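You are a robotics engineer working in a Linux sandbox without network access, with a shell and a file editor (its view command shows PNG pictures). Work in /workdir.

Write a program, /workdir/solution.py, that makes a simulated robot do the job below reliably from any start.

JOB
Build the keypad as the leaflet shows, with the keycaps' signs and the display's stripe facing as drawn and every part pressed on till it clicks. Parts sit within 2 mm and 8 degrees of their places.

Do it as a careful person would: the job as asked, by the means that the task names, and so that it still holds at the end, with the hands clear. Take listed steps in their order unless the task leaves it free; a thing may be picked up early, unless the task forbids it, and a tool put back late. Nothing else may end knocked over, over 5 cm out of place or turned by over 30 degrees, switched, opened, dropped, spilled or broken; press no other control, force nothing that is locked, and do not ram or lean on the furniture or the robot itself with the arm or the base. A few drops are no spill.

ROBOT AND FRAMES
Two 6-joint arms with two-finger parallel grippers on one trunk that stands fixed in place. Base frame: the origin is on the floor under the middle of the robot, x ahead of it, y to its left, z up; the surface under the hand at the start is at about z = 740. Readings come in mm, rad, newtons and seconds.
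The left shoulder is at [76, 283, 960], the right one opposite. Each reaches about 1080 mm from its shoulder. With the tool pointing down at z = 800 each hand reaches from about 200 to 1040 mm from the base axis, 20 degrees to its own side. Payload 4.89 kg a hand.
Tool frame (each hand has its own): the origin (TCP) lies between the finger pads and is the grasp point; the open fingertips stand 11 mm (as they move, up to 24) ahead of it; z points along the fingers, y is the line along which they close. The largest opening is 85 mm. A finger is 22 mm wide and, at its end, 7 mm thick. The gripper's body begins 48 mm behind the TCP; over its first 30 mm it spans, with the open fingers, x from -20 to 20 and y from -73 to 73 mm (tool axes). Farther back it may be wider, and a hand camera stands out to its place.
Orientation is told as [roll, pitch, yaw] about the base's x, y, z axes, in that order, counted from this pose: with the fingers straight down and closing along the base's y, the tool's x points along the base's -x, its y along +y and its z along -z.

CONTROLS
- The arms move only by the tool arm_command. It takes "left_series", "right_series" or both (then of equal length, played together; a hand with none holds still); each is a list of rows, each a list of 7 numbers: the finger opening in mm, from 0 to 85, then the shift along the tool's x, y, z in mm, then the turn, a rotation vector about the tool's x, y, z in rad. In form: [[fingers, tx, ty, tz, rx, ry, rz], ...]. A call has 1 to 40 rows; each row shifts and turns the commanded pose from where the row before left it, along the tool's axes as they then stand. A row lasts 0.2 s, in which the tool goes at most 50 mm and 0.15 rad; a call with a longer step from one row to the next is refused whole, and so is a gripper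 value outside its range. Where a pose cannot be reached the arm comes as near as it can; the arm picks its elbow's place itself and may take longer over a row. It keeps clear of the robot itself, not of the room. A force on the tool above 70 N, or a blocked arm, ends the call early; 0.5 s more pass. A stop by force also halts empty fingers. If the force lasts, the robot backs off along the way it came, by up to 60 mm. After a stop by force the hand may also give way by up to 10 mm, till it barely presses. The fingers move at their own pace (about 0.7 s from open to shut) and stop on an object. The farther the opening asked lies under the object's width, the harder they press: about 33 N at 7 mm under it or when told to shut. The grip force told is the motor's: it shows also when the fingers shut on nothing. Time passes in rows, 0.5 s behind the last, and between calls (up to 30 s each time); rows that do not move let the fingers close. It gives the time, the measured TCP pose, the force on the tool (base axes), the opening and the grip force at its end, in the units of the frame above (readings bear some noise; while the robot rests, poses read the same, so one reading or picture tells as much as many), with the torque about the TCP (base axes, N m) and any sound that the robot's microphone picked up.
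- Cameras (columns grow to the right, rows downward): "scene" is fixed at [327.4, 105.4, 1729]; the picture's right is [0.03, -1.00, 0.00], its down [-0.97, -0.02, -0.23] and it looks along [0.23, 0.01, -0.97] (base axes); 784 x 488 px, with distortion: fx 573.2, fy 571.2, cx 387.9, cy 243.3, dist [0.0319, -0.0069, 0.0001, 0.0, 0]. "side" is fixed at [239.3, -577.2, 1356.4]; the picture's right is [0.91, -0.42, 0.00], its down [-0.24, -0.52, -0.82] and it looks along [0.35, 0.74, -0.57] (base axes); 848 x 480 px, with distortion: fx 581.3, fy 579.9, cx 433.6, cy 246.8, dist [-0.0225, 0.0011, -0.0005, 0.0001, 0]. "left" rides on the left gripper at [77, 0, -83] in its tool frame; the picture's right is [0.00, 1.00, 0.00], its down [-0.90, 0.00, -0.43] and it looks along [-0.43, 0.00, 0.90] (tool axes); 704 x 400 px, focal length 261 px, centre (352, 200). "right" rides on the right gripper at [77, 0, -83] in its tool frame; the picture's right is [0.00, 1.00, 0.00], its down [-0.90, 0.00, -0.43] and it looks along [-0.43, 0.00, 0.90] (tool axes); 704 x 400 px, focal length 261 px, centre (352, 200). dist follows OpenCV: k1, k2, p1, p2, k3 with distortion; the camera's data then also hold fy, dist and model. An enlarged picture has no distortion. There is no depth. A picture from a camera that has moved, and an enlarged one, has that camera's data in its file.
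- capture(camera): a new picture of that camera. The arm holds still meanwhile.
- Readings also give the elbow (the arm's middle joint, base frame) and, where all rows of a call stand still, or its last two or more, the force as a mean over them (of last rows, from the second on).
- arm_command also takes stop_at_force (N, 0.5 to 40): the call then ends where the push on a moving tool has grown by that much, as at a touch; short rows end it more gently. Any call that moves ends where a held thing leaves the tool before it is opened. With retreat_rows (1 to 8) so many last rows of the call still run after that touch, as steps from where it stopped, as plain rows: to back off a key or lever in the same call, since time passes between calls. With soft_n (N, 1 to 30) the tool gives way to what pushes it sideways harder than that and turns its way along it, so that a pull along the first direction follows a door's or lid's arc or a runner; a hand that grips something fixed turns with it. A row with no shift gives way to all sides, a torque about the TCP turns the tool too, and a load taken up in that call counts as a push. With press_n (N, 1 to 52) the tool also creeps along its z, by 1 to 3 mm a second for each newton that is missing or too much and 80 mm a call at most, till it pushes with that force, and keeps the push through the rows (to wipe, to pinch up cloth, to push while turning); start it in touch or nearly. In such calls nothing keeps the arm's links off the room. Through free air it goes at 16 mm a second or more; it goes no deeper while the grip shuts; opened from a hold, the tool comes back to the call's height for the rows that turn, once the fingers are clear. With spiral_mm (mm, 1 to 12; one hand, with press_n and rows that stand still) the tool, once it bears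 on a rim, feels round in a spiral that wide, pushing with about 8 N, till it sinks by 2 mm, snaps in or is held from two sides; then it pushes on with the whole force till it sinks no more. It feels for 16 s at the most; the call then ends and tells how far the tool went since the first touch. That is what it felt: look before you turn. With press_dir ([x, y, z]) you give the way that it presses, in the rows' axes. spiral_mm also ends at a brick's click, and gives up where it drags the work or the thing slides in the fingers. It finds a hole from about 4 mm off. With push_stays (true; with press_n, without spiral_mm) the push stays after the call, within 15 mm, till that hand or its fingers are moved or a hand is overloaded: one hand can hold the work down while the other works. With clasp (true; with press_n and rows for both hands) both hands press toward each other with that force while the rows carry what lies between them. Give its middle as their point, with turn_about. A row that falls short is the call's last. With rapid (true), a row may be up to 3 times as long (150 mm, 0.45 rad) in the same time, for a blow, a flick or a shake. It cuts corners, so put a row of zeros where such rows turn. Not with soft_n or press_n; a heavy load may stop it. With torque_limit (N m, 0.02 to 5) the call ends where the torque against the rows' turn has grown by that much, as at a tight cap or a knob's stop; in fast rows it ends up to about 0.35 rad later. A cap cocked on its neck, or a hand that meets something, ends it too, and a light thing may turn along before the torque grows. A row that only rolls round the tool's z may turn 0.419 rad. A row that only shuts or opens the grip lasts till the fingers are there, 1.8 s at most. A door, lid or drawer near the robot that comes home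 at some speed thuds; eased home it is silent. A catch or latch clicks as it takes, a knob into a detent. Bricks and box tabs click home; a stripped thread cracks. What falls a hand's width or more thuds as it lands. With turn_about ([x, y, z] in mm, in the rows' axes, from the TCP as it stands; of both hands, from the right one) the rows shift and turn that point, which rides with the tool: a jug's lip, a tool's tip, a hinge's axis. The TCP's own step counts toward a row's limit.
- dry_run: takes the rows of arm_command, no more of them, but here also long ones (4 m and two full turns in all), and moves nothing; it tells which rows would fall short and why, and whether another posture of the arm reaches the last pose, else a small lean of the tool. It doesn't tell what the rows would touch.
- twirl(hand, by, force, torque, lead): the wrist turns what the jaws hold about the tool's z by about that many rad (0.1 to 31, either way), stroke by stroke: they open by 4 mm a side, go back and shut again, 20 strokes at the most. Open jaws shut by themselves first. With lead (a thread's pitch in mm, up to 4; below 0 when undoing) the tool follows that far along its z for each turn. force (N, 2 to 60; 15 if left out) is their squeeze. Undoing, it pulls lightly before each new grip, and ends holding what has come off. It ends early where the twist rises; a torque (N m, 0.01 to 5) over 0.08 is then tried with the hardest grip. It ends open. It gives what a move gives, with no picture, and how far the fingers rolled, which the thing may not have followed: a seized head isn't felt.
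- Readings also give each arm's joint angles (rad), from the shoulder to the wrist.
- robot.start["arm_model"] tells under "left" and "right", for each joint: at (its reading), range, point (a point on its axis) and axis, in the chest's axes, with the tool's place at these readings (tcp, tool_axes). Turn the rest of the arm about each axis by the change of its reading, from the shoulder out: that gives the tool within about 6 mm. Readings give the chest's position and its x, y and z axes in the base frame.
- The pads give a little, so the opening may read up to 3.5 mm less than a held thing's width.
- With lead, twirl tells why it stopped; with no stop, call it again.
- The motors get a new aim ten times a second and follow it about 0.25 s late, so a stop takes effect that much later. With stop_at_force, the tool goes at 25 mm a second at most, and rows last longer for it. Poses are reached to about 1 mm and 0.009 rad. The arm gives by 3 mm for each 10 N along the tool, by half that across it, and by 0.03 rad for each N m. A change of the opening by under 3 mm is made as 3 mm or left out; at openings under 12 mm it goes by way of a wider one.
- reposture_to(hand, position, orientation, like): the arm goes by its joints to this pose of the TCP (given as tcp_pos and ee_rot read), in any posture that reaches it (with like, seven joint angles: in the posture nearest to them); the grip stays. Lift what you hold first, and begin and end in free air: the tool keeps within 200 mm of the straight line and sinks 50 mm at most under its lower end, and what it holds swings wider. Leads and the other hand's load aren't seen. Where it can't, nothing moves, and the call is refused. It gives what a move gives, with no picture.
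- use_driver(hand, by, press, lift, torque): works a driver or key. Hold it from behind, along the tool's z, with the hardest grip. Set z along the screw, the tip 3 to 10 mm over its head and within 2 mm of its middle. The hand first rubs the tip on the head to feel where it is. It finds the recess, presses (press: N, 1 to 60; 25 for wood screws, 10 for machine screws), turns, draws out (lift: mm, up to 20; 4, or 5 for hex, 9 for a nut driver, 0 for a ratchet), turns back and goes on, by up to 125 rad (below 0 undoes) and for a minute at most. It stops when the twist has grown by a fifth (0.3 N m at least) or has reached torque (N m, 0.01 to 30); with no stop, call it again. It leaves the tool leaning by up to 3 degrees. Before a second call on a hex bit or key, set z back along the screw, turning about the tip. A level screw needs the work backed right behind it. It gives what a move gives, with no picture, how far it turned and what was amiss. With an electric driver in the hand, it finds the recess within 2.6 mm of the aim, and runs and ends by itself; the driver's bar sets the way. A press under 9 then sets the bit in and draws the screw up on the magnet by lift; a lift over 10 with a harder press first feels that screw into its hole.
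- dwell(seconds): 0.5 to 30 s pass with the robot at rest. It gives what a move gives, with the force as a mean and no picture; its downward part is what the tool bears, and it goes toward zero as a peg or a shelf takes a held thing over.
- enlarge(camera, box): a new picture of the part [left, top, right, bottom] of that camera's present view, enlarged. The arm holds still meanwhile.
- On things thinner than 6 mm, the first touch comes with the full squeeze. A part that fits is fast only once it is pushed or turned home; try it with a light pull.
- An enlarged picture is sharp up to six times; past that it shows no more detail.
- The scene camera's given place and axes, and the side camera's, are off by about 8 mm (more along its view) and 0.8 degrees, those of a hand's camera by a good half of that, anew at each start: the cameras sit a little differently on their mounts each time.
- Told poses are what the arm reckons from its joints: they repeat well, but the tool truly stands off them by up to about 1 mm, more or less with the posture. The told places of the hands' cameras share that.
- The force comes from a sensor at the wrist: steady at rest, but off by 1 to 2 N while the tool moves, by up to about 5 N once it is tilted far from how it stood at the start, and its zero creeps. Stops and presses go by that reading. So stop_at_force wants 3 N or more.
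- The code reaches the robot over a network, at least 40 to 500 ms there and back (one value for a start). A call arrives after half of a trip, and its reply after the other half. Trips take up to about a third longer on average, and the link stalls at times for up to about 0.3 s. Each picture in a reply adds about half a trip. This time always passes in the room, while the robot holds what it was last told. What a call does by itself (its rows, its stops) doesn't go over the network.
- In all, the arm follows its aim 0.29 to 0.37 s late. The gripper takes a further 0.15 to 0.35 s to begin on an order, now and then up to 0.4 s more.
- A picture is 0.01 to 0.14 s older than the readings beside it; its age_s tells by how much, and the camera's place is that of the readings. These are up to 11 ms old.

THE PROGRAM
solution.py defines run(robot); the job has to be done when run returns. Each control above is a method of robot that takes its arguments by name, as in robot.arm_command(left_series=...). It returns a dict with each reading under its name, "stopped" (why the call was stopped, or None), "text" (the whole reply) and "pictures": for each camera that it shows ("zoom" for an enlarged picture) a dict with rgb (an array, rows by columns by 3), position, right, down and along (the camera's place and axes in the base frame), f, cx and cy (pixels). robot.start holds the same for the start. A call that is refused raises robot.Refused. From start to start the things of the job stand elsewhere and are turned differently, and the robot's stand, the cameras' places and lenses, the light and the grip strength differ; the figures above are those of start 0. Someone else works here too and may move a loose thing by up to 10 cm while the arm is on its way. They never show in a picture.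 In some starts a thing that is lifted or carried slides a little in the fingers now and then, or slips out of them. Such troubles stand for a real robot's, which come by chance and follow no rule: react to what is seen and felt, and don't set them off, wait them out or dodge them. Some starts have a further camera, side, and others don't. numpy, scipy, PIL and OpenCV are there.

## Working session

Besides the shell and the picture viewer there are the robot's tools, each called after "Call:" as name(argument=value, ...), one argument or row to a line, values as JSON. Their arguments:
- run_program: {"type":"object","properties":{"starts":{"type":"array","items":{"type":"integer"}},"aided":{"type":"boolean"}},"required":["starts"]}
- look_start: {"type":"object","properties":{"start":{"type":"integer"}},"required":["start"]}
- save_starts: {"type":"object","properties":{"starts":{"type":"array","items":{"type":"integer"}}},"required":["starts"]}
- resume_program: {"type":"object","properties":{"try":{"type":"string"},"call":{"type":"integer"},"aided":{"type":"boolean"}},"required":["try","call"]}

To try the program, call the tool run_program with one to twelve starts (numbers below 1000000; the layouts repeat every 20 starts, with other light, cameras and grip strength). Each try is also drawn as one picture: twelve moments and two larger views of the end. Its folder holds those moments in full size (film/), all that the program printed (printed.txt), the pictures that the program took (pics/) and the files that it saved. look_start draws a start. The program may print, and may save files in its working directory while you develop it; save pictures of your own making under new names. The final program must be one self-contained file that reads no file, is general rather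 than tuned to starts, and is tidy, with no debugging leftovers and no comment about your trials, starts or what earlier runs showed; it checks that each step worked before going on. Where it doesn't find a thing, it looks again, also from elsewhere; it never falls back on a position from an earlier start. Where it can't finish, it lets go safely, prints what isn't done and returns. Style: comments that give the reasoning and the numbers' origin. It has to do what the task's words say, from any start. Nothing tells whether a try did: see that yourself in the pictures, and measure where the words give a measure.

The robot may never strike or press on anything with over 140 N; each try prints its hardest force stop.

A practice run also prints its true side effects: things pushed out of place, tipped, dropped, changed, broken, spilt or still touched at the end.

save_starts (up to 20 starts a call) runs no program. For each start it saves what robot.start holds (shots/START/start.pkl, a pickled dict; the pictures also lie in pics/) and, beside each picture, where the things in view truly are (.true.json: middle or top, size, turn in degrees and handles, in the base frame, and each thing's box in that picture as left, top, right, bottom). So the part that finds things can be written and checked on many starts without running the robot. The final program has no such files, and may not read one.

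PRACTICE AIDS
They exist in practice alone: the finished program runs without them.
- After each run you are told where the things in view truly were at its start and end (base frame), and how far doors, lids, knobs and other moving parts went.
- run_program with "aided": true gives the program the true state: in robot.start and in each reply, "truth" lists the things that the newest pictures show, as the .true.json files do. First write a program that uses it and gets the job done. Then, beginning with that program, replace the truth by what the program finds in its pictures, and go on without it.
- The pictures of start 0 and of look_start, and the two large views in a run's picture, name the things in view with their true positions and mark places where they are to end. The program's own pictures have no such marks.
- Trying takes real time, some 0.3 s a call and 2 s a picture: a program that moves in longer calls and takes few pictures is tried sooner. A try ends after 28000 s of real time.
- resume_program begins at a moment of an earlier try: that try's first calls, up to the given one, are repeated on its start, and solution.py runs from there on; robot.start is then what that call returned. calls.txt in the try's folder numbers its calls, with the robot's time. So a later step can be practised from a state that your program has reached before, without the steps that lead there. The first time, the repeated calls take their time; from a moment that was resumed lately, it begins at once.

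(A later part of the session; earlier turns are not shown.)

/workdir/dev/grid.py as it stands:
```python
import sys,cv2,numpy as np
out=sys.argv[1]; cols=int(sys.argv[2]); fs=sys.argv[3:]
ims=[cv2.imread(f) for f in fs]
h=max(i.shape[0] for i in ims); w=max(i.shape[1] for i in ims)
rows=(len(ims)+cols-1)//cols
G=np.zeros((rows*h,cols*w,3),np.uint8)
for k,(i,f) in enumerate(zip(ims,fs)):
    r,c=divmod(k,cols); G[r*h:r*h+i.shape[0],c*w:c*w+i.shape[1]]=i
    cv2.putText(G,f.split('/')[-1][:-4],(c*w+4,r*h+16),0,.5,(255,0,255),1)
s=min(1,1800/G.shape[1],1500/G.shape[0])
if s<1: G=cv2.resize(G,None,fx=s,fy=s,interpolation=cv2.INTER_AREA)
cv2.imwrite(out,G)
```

```bash
cd /workdir; D=$(ls -d runs/* | tail -1); cat $D/printed.txt | cut -c1-170; ls $D; F=($(ls $D/pics/*.png | grep -v /000)); echo ${#F[@]}; python3 dev/grid.py view/a.png 3 ${F[@]:28:14};  python3 dev/grid.py view/b.png 3 ${F[@]:42:14}
```

```text
go [516. -12. 850.] [0 0 0] -> [515.4 -11.3 850.2] [-0.002, 0.0, 0.0] gap 85.0 [0.2 0.2 0.2] None
go [517.4   7.9 830. ] [0.  0.  1.5] -> [516.8   8.5 829.9] [0.002, 0.003, 1.501] gap 85.0 [-0.5  0.   0. ] None
go [516. -12. 900.] [0.   0.   0.75] -> [516.  -11.7 900.5] [-0.002, -0.003, 0.754] gap 85.0 [-0.1  0.2  0.1] None
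go [523.3 -18.8 810. ] [ 0.    0.   -0.75] -> [523.6 -18.6 810. ] [-0.003, -0.002, -0.747] gap 85.0 [-0.3  0.   0.8] None
go [513.9  17.9 850. ] [ 0.   0.  -1.5] -> [513.8  17.7 850.2] [0.0, -0.003, -1.498] gap 85.0 [-0.1 -0.3  0.8] None
go [516. -12. 850.] [0.  0.4 0. ] -> [515.5 -11.6 850.9] [0.004, 0.396, 0.0] gap 85.0 [ 0.7 -0.4 -0.9] None
go [516. -12. 830.] [ 0.  -0.3  0. ] -> [515.9 -12.3 830.6] [0.002, -0.3, 0.0] gap 85.0 [0.7 0.8 1. ] None
go [ 550 -300  950] [0 0 0] -> [ 549.8 -300.2  950.2] [0.003, 0.0, -0.002] gap 85.0 [0.3 0.5 0. ] None
go [516. -12. 850.] [0 0 0] -> [515.6 -12.6 850.2] [0.002, 0.0, 0.0] gap 85.0 [ 0.1  0.9 -0.4] None
go [517.4   7.9 830. ] [0.  0.  1.5] -> [517.7   7.8 830.4] [0.002, 0.002, 1.503] gap 85.0 [-0.4  0.2 -0.6] None
go [516. -12. 900.] [0.   0.   0.75] -> [516.1 -12.2 900.9] [-0.005, 0.0, 0.754] gap 85.0 [ 0.2  0.8 -0.4] None
go [523.3 -18.8 810. ] [ 0.    0.   -0.75] -> [523.6 -19.  810.4] [-0.002, 0.004, -0.75] gap 85.0 [ 0.   0.1 -0.1] None
go [513.9  17.9 850. ] [ 0.   0.  -1.5] -> [514.   18.1 850.7] [0.0, -0.005, -1.503] gap 85.0 [ 0.   0.3 -0.7] None
go [516. -12. 850.] [0.  0.4 0. ] -> [516.1 -12.6 850.4] [0.005, 0.403, 0.005] gap 85.0 [-1.4  1.9 -1.1] None
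go [516. -12. 830.] [ 0.  -0.3  0. ] -> [516.3 -12.3 830.4] [-0.004, -0.3, 0.0] gap 85.0 [ 0.6 -0.6 -0.1] None
go [550 300 950] [0 0 0] -> [549.2 300.4 950.4] [-0.005, 0.0, 0.0] gap 85.0 [ 0.2  0.3 -0.8] None
go [550 200 950] [-1.571  0.     0.   ] -> [550.7 199.7 950.8] [-1.57, -0.002, 0.002] gap 85.0 [-1.8  1.2 -3.4] None
go [550 150 900] [-1.571  0.     0.   ] -> [550.5 149.6 900.1] [-1.574, 0.0, -0.002] gap 85.0 [-1.6  1.3 -3.5] None
go [ 550  400 1000] [-1.571  0.     0.   ] -> [ 547.9  395.7 1000.9] [-1.571, 0.002, -0.002] gap 85.0 [-1.9  1.3 -3.6] None
go [479  77 900] [0.    0.    0.332] -> [479.5  76.4 900.6] [0.0, 0.0, 0.33] gap 30.1 [-0.1 -0.1  0.4] None
go [479  77 800] [0.    0.    0.332] -> [478.8  76.3 800.3] [-0.002, 0.001, 0.33] gap 30.1 [0.1 0.7 0.4] None
go [479.   77.  773.2] [0.    0.    0.332] -> [479.1  76.5 773.9] [0.0, 0.0, 0.33] gap 30.1 [-0.4  0.4  1. ] None
grip 0 5.9 31.8 [-0.5 -0.3  4. ] [479.5  76.7 775.6]
go [479  77 920] [0.    0.    0.332] -> [478.   77.8 920.2] [0.0, -0.002, 0.33] gap 5.9 [-0.3  0.   0.2] None
go [559  53 924] [0.    0.    2.016] -> [558.4  53.2 924.5] [0.0, 0.0, 2.014] gap 5.9 [-0.7  0.   0.3] None
go [550 150 900] [-1.571  0.     0.   ] -> [550.3 149.7 900.9] [-1.574, 0.0, -0.002] gap 85.0 [-1.2  1.6 -2.8] None
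go [550 150 800] [-1.571  0.     0.   ] -> [549.  149.8 825.8] [-1.565, 0.004, -0.008] gap 83.6 [-4.2  2.1  3.9] stopped in row 3 (left hand): the force on the tool passe
go [550 150 900] [-1.571  0.     0.   ] -> [550.8 151.1 898.6] [-1.576, 0.005, -0.003] gap 85.0 [-1.1  1.2 -3.7] None
go [559  53 924] [0.    0.    0.445] -> [558.6  53.  924.1] [0.0, 0.002, 0.443] gap 5.9 [0.2 0.2 0.7] None
go [ 550  400 1000] [-1.571  0.     0.   ] -> [552.  395.2 995.3] [-1.571, 0.007, -0.002] gap 85.0 [-1.7  1.4 -3.6] stopped in row 7 (left hand): the arm was blocked (for
go [479  77 900] [0.    0.    0.332] -> [478.5  76.9 900.3] [0.0, -0.002, 0.33] gap 5.9 [-0.3  0.3  0.2] None
go [479  77 783] [0.    0.    0.332] -> [479.1  77.5 783.7] [0.0, -0.002, 0.33] gap 5.9 [-0.4 -0.1  0.6] None
go [479.   77.  773.4] [0.    0.    0.332] -> [478.7  77.4 775.7] [0.002, -0.002, 0.33] gap 5.9 [-1.2 -0.3  5.3] None
grip 30 30.1 0.1 [-0.4  0.3  0.4] [478.6  77.1 775.8]
go [479  77 900] [0.    0.    0.332] -> [478.5  76.9 900.5] [0.002, -0.004, 0.33] gap 30.1 [-0.3  0.3  0.2] None
go [ 603 -141  900] [0.    0.    0.873] -> [ 602.5 -141.4  900. ] [0.005, 0.002, 0.871] gap 32.9 [-0.2  0.2  0.6] None
go [ 603 -141  800] [0.    0.    0.873] -> [ 602.6 -141.1  800.1] [0.004, 0.003, 0.871] gap 32.9 [ 0.2 -0.2  1.4] None
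go [ 603.  -141.   768.2] [0.    0.    0.873] -> [ 601.8 -140.4  767.8] [0.002, 0.003, 0.871] gap 32.9 [-0.3  0.3  0.5] None
grip 0 17.8 32.6 [-0.1  0.2  0.5] [ 601.9 -140.9  767.6]
go [ 603 -141  920] [0.    0.    0.873] -> [ 601.8 -141.   919.6] [0.002, 0.003, 0.871] gap 17.8 [0.  0.1 0.4] None
go [559  53 924] [0.    0.    2.016] -> [558.4  53.4 923.4] [0.002, -0.004, 2.014] gap 17.8 [0.2 0.4 0.2] None
go [550 150 900] [-1.571  0.     0.   ] -> [549.3 150.6 900.1] [-1.572, 0.007, -0.003] gap 85.0 [-1.9  1.3 -3.6] None
go [550 150 800] [-1.571  0.     0.   ] -> [547.4 150.5 824.8] [-1.559, 0.016, -0.01] gap 83.6 [-4.1 -1.9  5.3] stopped in row 3 (left hand): the force on the tool passed
go [550 150 900] [-1.571  0.     0.   ] -> [551.1 151.  898.6] [-1.572, 0.012, -0.01] gap 84.7 [-1.6  1.  -4. ] None
go [559  53 924] [0.    0.    0.445] -> [558.5  53.5 923.2] [0.005, 0.0, 0.444] gap 17.8 [-0.1  0.4  0.4] None
go [ 603 -141  900] [0.    0.    0.873] -> [ 601.2 -141.   898.9] [0.003, 0.003, 0.869] gap 17.8 [-0.2 -0.2  0.2] None
go [ 603 -141  778] [0.    0.    0.873] -> [ 601.9 -140.5  776.8] [0.003, 0.003, 0.868] gap 17.8 [0.  0.5 0.1] None
go [ 603.  -141.   768.4] [0.    0.    0.873] -> [ 602.  -140.6  767.7] [0.003, 0.002, 0.868] gap 17.8 [-0.1  0.3  1.9] None
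grip 32 31.5 0.0 [-0.1  0.7  0.5] [ 602.  -140.6  766.8]
go [ 603 -141  900] [0.    0.    0.873] -> [ 600.9 -140.8  899. ] [0.002, 0.002, 0.868] gap 31.8 [-0.2 -0.1  0.7] None
go [ 503 -157  900] [0. 0. 0.] -> [ 502.2 -156.1  898.7] [0.005, -0.002, -0.003] gap 31.5 [-0.2 -0.2  0.7] None
go [ 503 -157  800] [0. 0. 0.] -> [ 501.7 -156.   799.2] [0.005, 0.0, -0.002] gap 31.5 [0.5 0.3 0.9] None
go [ 503.  -157.   770.2] [0. 0. 0.] -> [ 501.9 -156.2  769.2] [0.005, 0.0, -0.002] gap 31.5 [0.  0.4 0.5] None
grip 0 21.3 32.8 [-0.1  0.3  0.7] [ 501.9 -156.2  769.2]
go [ 503 -157  920] [0. 0. 0.] -> [ 502.1 -156.2  919.1] [0.005, 0.0, -0.002] gap 21.3 [-0.3  0.1  0. ] None
go [559  53 924] [0.    0.    2.016] -> [558.4  53.6 923.9] [0.0, -0.009, 2.012] gap 21.3 [-0.6  0.6  0.4] None
go [550 150 900] [-1.571  0.     0.   ] -> [551.2 150.9 898.6] [-1.572, 0.012, -0.01] gap 84.7 [-1.7  1.  -3.4] None
go [550 150 800] [-1.571  0.     0.   ] -> [548.9 150.9 824.7] [-1.569, 0.021, -0.016] gap 83.6 [-3.  -1.9  5.6] stopped in row 3 (left hand): the force on the tool passe
go [550 150 900] [-1.571  0.     0.   ] -> [552.2 151.  898.9] [-1.576, 0.021, -0.016] gap 85.0 [-1.6  1.2 -4. ] None
go [559  53 924] [0.    0.    0.445] -> [558.4  53.6 924.1] [0.002, -0.002, 0.44] gap 21.3 [0.2 0.  0.4] None
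go [ 503 -157  900] [0. 0. 0.] -> [ 501.7 -156.2  900.1] [-0.002, 0.0, -0.003] gap 21.3 [0.  0.5 0.4] None
go [ 503 -157  780] [0. 0. 0.] -> [ 501.3 -156.   780. ] [-0.003, 0.0, -0.003] gap 21.3 [0.1 0.3 0.4] None
go [ 503.  -157.   770.4] [0. 0. 0.] -> [ 501.3 -156.   771. ] [-0.003, 0.0, -0.003] gap 21.3 [0.1 0.3 1. ] None
grip 33 33.2 0.0 [0.4 0.6 1.2] [ 501.3 -156.   771. ]
go [ 503 -157  900] [0. 0. 0.] -> [ 501.1 -156.1  900.4] [-0.002, 0.0, -0.003] gap 33.2 [-0.2  0.2  0.7] None
go [ 550  400 1000] [-1.571  0.     0.   ] -> [555.1 383.8 996.8] [-1.578, 0.027, -0.019] gap 85.0 [-2.   1.6 -3.4] stopped in row 7 (left hand): the arm was blocked (for
go [572 192 900] [ 0.     0.    -0.942] -> [571.  192.6 900.4] [-0.004, 0.003, -0.946] gap 33.2 [-0.5  0.2  0.3] None
go [572 192 800] [ 0.     0.    -0.942] -> [571.2 192.9 800.7] [-0.003, 0.003, -0.944] gap 33.2 [ 0.1 -0.5  0.7] None
go [572.  192.  769.2] [ 0.     0.    -0.942] -> [572.4 194.  776.4] [0.012, 0.002, -0.944] gap 33.9 [ 1.1  2.4 12.3] None
grip 0 0.0 23.0 [-3.2 -1.2 15.8] [571.2 193.3 777.8]
go [572 192 920] [ 0.     0.    -0.942] -> [570.9 192.9 874.2] [0.002, 0.0, -0.944] gap 0.0 [-0.4  0.4  0.5] stopped in row 3 (right hand): the held thing left the tool; 
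go [559  53 924] [0.    0.    2.016] -> [557.8  52.4 924.3] [-0.005, -0.002, 2.011] gap 0.0 [-0.7  0.5  0.2] None
go [550 150 900] [-1.571  0.     0.   ] -> [542.8 149.2 902.2] [-1.578, 0.026, -0.021] gap 85.0 [-1.5  1.2 -3.5] None
go [550 150 800] [-1.571  0.     0.   ] -> [543.  151.3 812.4] [-1.534, 0.035, -0.016] gap 84.0 [-3.5 -0.1  2.9] stopped in row 3 (left hand): the force on the tool passe
go [550 150 900] [-1.571  0.     0.   ] -> [551.9 148.  901.9] [-1.541, 0.036, -0.021] gap 85.0 [-2.6  1.  -3.8] None
go [559  53 924] [0.    0.    0.445] -> [557.6  52.9 923.9] [0.001, -0.007, 0.436] gap 0.0 [-0.5  0.2  0.6] None
go [ 550  400 1000] [-1.571  0.     0.   ] -> [ 561.1  395.3 1008.2] [-1.543, 0.037, -0.021] gap 85.0 [-1.8  0.8 -3.5] None
go [572 192 900] [ 0.     0.    -0.942] -> [572.2 191.6 900.5] [0.002, -0.002, -0.951] gap 0.0 [ 0.2 -0.1  0.2] None
go [572 192 779] [ 0.     0.    -0.942] -> [572.3 191.8 780. ] [0.002, -0.002, -0.949] gap 0.0 [0.2 0.3 0.2] None
go [572.  192.  769.4] [ 0.     0.    -0.942] -> [572.7 192.2 777.8] [0.009, 0.0, -0.949] gap 0.0 [-4.4 -3.9 16.9] None
grip 34 33.9 0.1 [-0.2  0.6  0.8] [572.8 192.3 777.5]
go [572 192 900] [ 0.     0.    -0.942] -> [572.1 191.9 900.7] [0.007, 0.0, -0.949] gap 33.9 [0.  0.3 0.1] None
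calls.txt
film
film.png
log.pkl
pics
printed.txt
solution.py
56
```

View /workdir/view/a.png

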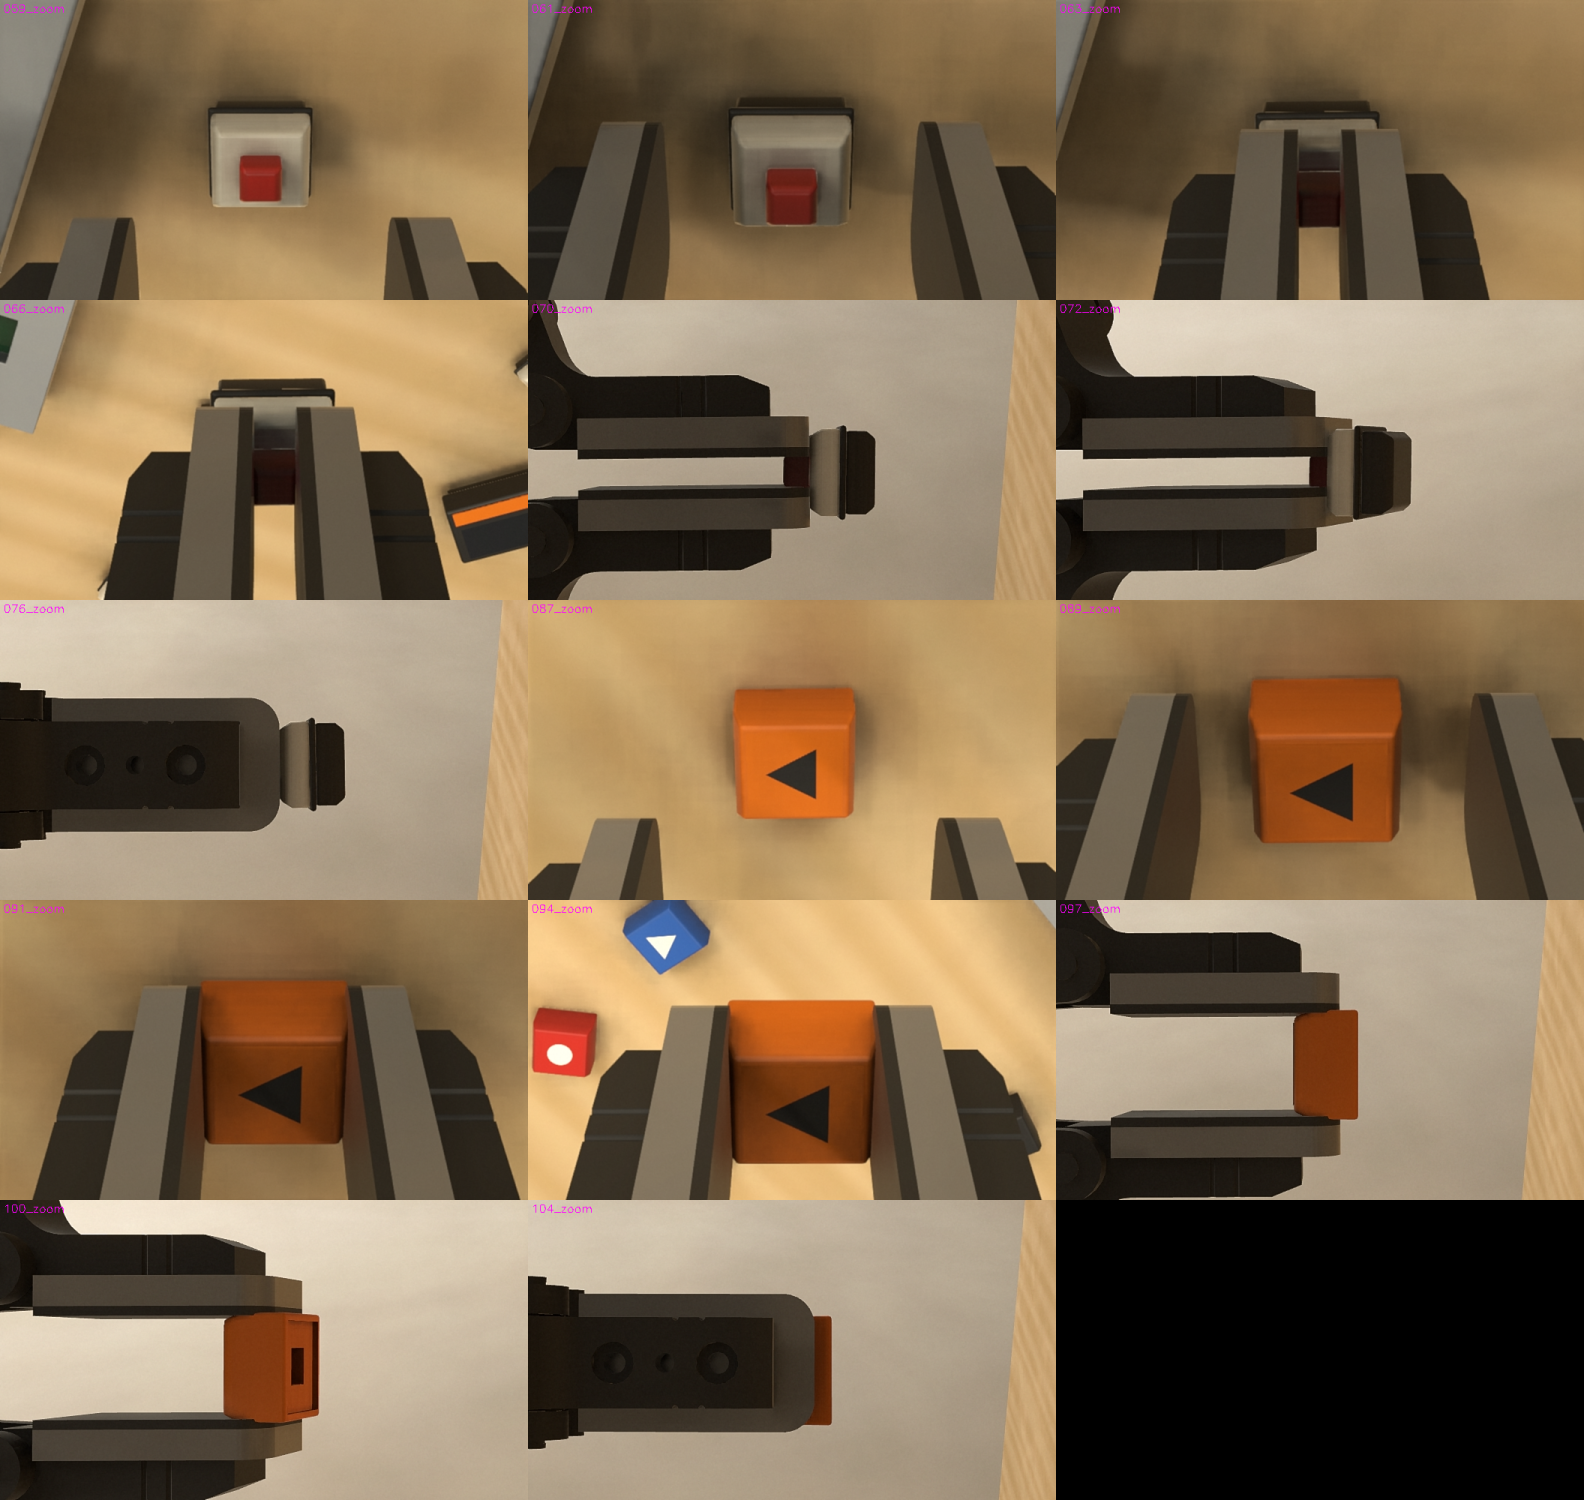

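View /workdir/view/b.png

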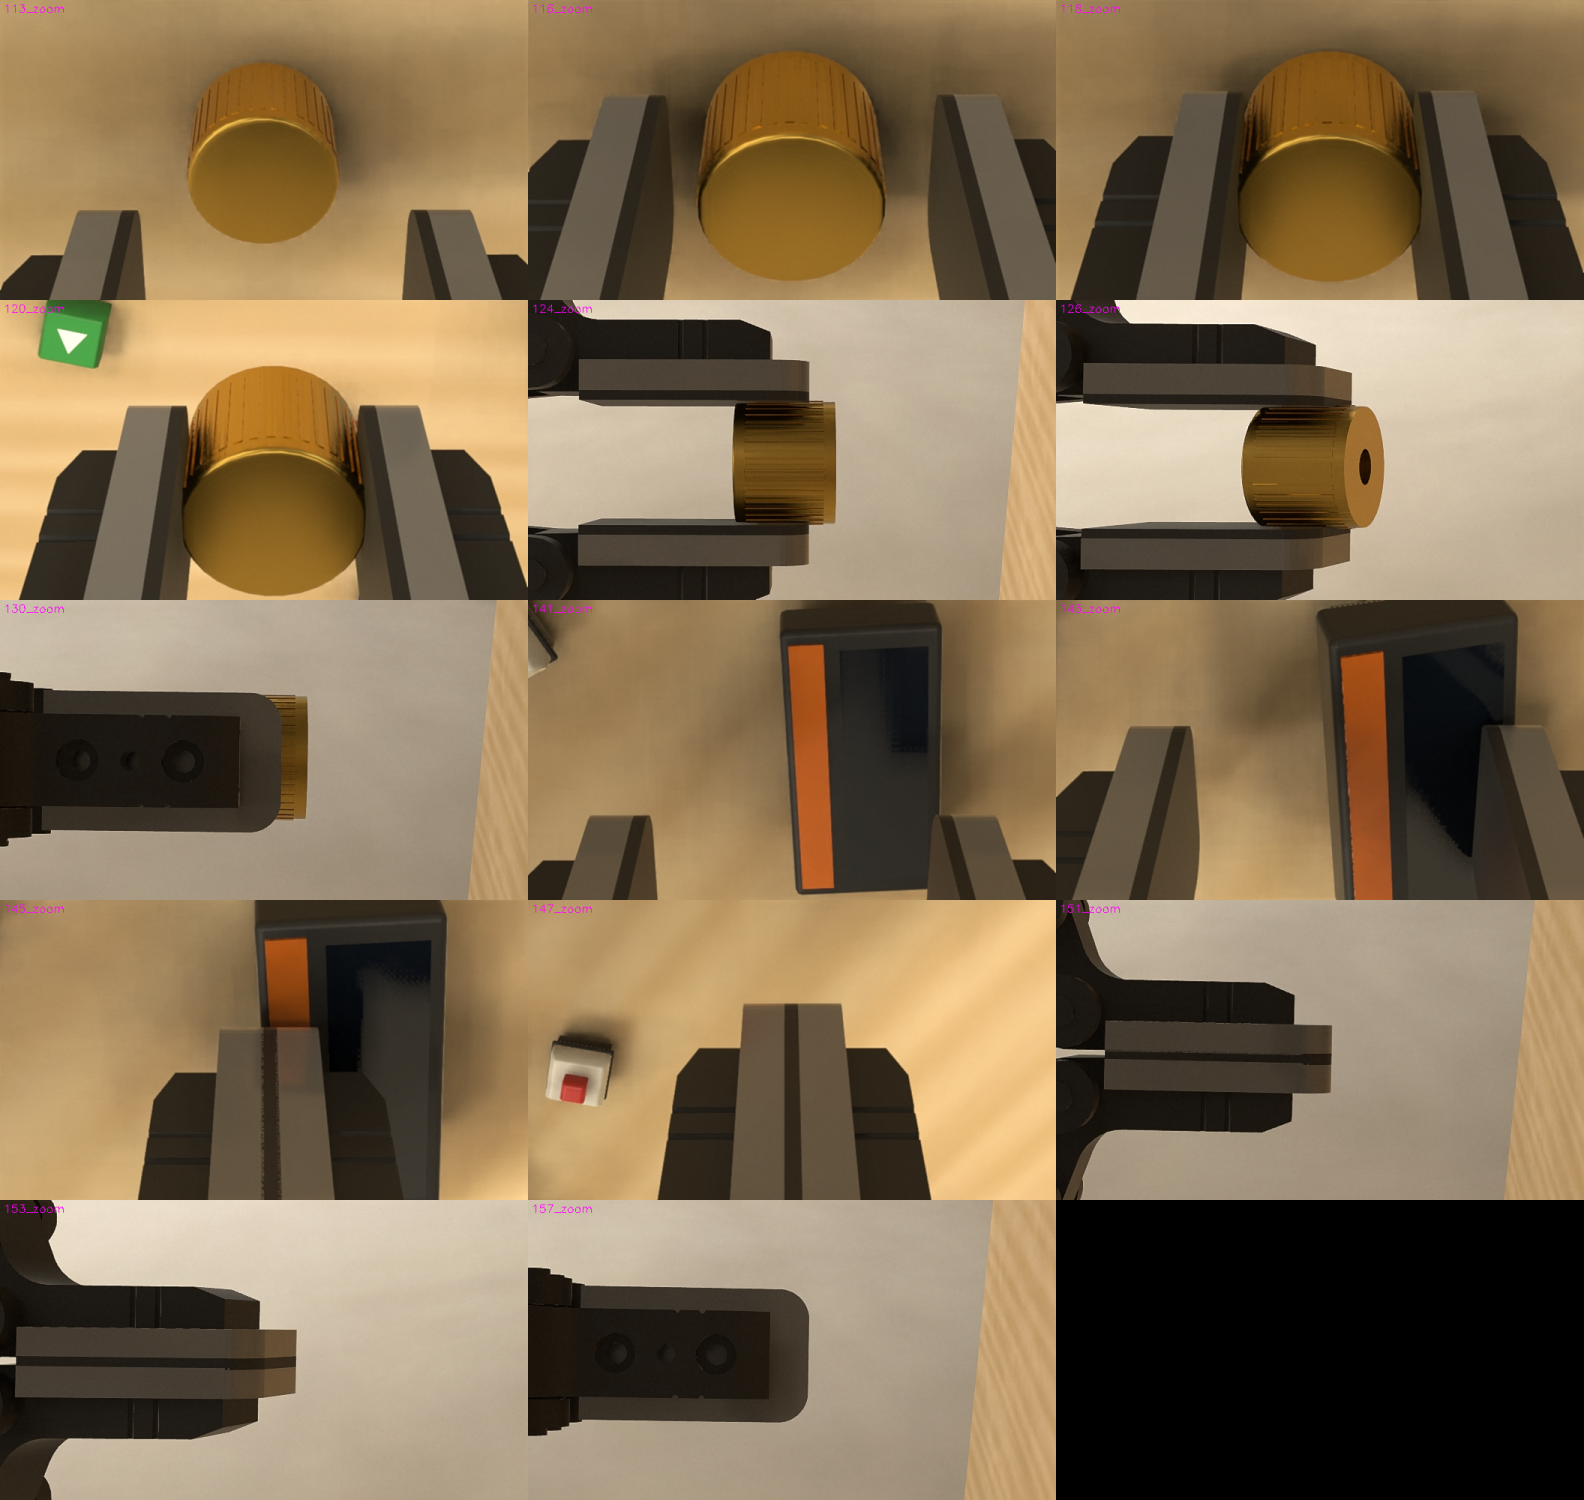

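```bash
cd /workdir; cat > dev/t1.py <<'E'
import pickle,numpy as np,cv2,json
from scipy.spatial.transform import Rotation as Rot
R0=np.diag([-1.,1.,-1.])
for s in range(20):
    d=pickle.load(open(f'shots/{s}/start.pkl','rb'))
    o=[]
    for h in('left','right'):
        c=d['pictures'][h]; R=np.array(d['arm_model'][h]['tool_axes']).T
        R=Rot.from_euler('xyz',d[h+'_ee_rot']).as_matrix()@R0
        o.append((R.T@(c['position']-d[h+'_tcp_pos'])).round(1)); o.append((R.T@c['along']).round(4)); o.append(d[h+'_ee_rot'])
    print(s,*o)
L=pickle.load(open('runs/005_start0/log.pkl','rb'))
e=L[5]; c=e['pic']
A=np.array([c['right'],c['down'],c['along']])
u,v=np.meshgrid(np.arange(-80,80,.125),np.arange(70,-70,-.125))
y=np.radians(179)
P=np.stack([516+u*np.cos(y)-v*np.sin(y),-12+u*np.sin(y)+v*np.cos(y),u*0+758],-1)
q=(P-c['position'])@A.T
im=cv2.remap(c['rgb'],(c['cx']+c['f']*q[...,0]/q[...,2]).astype('f4'),(c['cy']+c['f']*q[...,1]/q[...,2]).astype('f4'),cv2.INTER_CUBIC)
cv2.imwrite('view/a.png',im[...,::-1])
E
python3 dev/t1.py; D=runs/005_start0;  F=($(ls $D/pics/*.png | grep -v /000)); python3 dev/grid.py view/b.png 3 ${F[0]} ${F[2]} ${F[4]} ${F[6]} ${F[8]} ${F[10]} ${F[12]} ${F[14]} ${F[16]} ${F[18]} ${F[20]} ${F[22]}
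```

```text
0 [ 77.9  -1.1 -82.9] [-4.307e-01 -3.000e-04  9.025e-01] [0.0, 0.0, 0.0] [ 77.2  -0.8 -81.8] [-4.308e-01  4.000e-04  9.025e-01] [0.0, 0.0, 0.0]
1 [ 76.8   1.3 -83.1] [-0.4295  0.      0.9031] [0.0, 0.0, 0.0] [ 76.9   0.6 -82.1] [-4.294e-01  3.000e-04  9.031e-01] [0.0, 0.0, 0.0]
2 [ 77.9   0.3 -83. ] [-4.307e-01  7.000e-04  9.025e-01] [0.0, 0.0, 0.0] [ 77.5   0.2 -82.3] [-4.316e-01 -4.000e-04  9.020e-01] [0.0, 0.0, 0.002]
3 [ 76.8   1.  -83.1] [-0.4288 -0.0013  0.9034] [-0.002, 0.0, 0.002] [ 77.1   0.5 -82. ] [-0.4305 -0.0018  0.9026] [0.0, 0.002, 0.0]
4 [ 75.3   0.1 -82.8] [-4.305e-01 -3.000e-04  9.026e-01] [0.0, 0.0, 0.0] [ 76.2   0.5 -81.8] [-4.308e-01 -8.000e-04  9.024e-01] [0.0, 0.0, 0.0]
5 [ 77.8   0.7 -83. ] [-0.4296  0.      0.903 ] [0.0, 0.0, 0.0] [ 77.6   0.3 -82.3] [-4.291e-01  2.000e-04  9.032e-01] [0.0, 0.0, 0.0]
6 [ 78.1  -0.5 -83.1] [-4.297e-01 -1.000e-04  9.030e-01] [-0.002, 0.0, 0.003] [ 77.6  -0.3 -81.9] [-0.4304 -0.0014  0.9027] [0.0, 0.002, 0.002]
7 [ 75.8  -1.  -83.2] [-4.310e-01  4.000e-04  9.024e-01] [0.0, -0.002, 0.0] [ 76.   -0.3 -81.9] [-4.303e-01 -7.000e-04  9.027e-01] [0.002, -0.002, 0.0]
8 [ 78.2  -0.4 -83. ] [-4.300e-01 -2.000e-04  9.029e-01] [-0.002, -0.002, 0.0] [ 77.8  -0.2 -82.1] [-4.302e-01 -8.000e-04  9.027e-01] [-0.003, -0.002, 0.002]
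9 [ 77.2   1.1 -83. ] [-0.4288  0.0019  0.9035] [0.0, -0.002, 0.0] [ 77.5   0.6 -81.7] [-4.289e-01  7.000e-04  9.033e-01] [0.0, 0.0, 0.0]
10 [ 77.3   1.1 -82.9] [-4.309e-01  6.000e-04  9.024e-01] [0.0, -0.002, 0.0] [ 77.3   0.6 -82. ] [-0.4308  0.0012  0.9025] [0.0, 0.0, 0.0]
11 [ 77.8   0.7 -83. ] [-0.4307  0.0014  0.9024] [0.0, 0.0, -0.002] [ 77.3   0.3 -82. ] [-0.4299  0.001   0.9029] [0.0, 0.0, 0.0]
12 [ 76.8  -1.  -83.1] [-4.314e-01  4.000e-04  9.021e-01] [0.0, -0.001, 0.0] [ 76.6  -0.6 -81.9] [-4.298e-01  1.000e-04  9.029e-01] [0.0, 0.0, 0.0]
13 [ 76.3   1.6 -83. ] [-0.4316  0.0011  0.9021] [-0.002, 0.0, -0.002] [ 77.1   0.6 -81.8] [-4.307e-01  9.000e-04  9.026e-01] [-0.002, 0.0, 0.0]
14 [ 78.   -0.3 -83.2] [-4.309e-01  8.000e-04  9.024e-01] [0.0, 0.0, 0.002] [ 77.7  -0.6 -82.2] [-0.4315  0.001   0.9021] [0.0, 0.0, 0.0]
15 [ 77.7  -1.2 -83.3] [-4.299e-01 -2.000e-04  9.028e-01] [0.0, 0.0, 0.0] [ 76.9  -0.8 -81.8] [-4.292e-01 -1.000e-04  9.033e-01] [0.0, 0.0, 0.002]
16 [ 75.8  -0.4 -83.1] [-4.316e-01 -8.000e-04  9.020e-01] [0.0, 0.0, 0.0] [ 76.3  -0.3 -82.3] [-0.4316 -0.0012  0.902 ] [0.0, 0.0, 0.002]
17 [ 75.6   0.5 -83. ] [-4.306e-01 -8.000e-04  9.026e-01] [0.0, 0.0, -0.002] [ 75.9   0.6 -81.8] [-4.299e-01 -4.000e-04  9.029e-01] [0.0, -0.002, 0.0]
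18 [ 78.3  -0.3 -83. ] [-4.327e-01 -3.000e-04  9.015e-01] [0.0, 0.002, 0.0] [ 77.7  -0.3 -81.7] [-0.4327 -0.0013  0.9016] [0.0, 0.002, 0.002]
19 [ 76.8  -1.3 -83.2] [-4.299e-01 -9.000e-04  9.029e-01] [0.0, 0.0, 0.002] [ 76.6  -1.  -82.3] [-4.289e-01 -5.000e-04  9.033e-01] [0.0, 0.0, 0.0]
```

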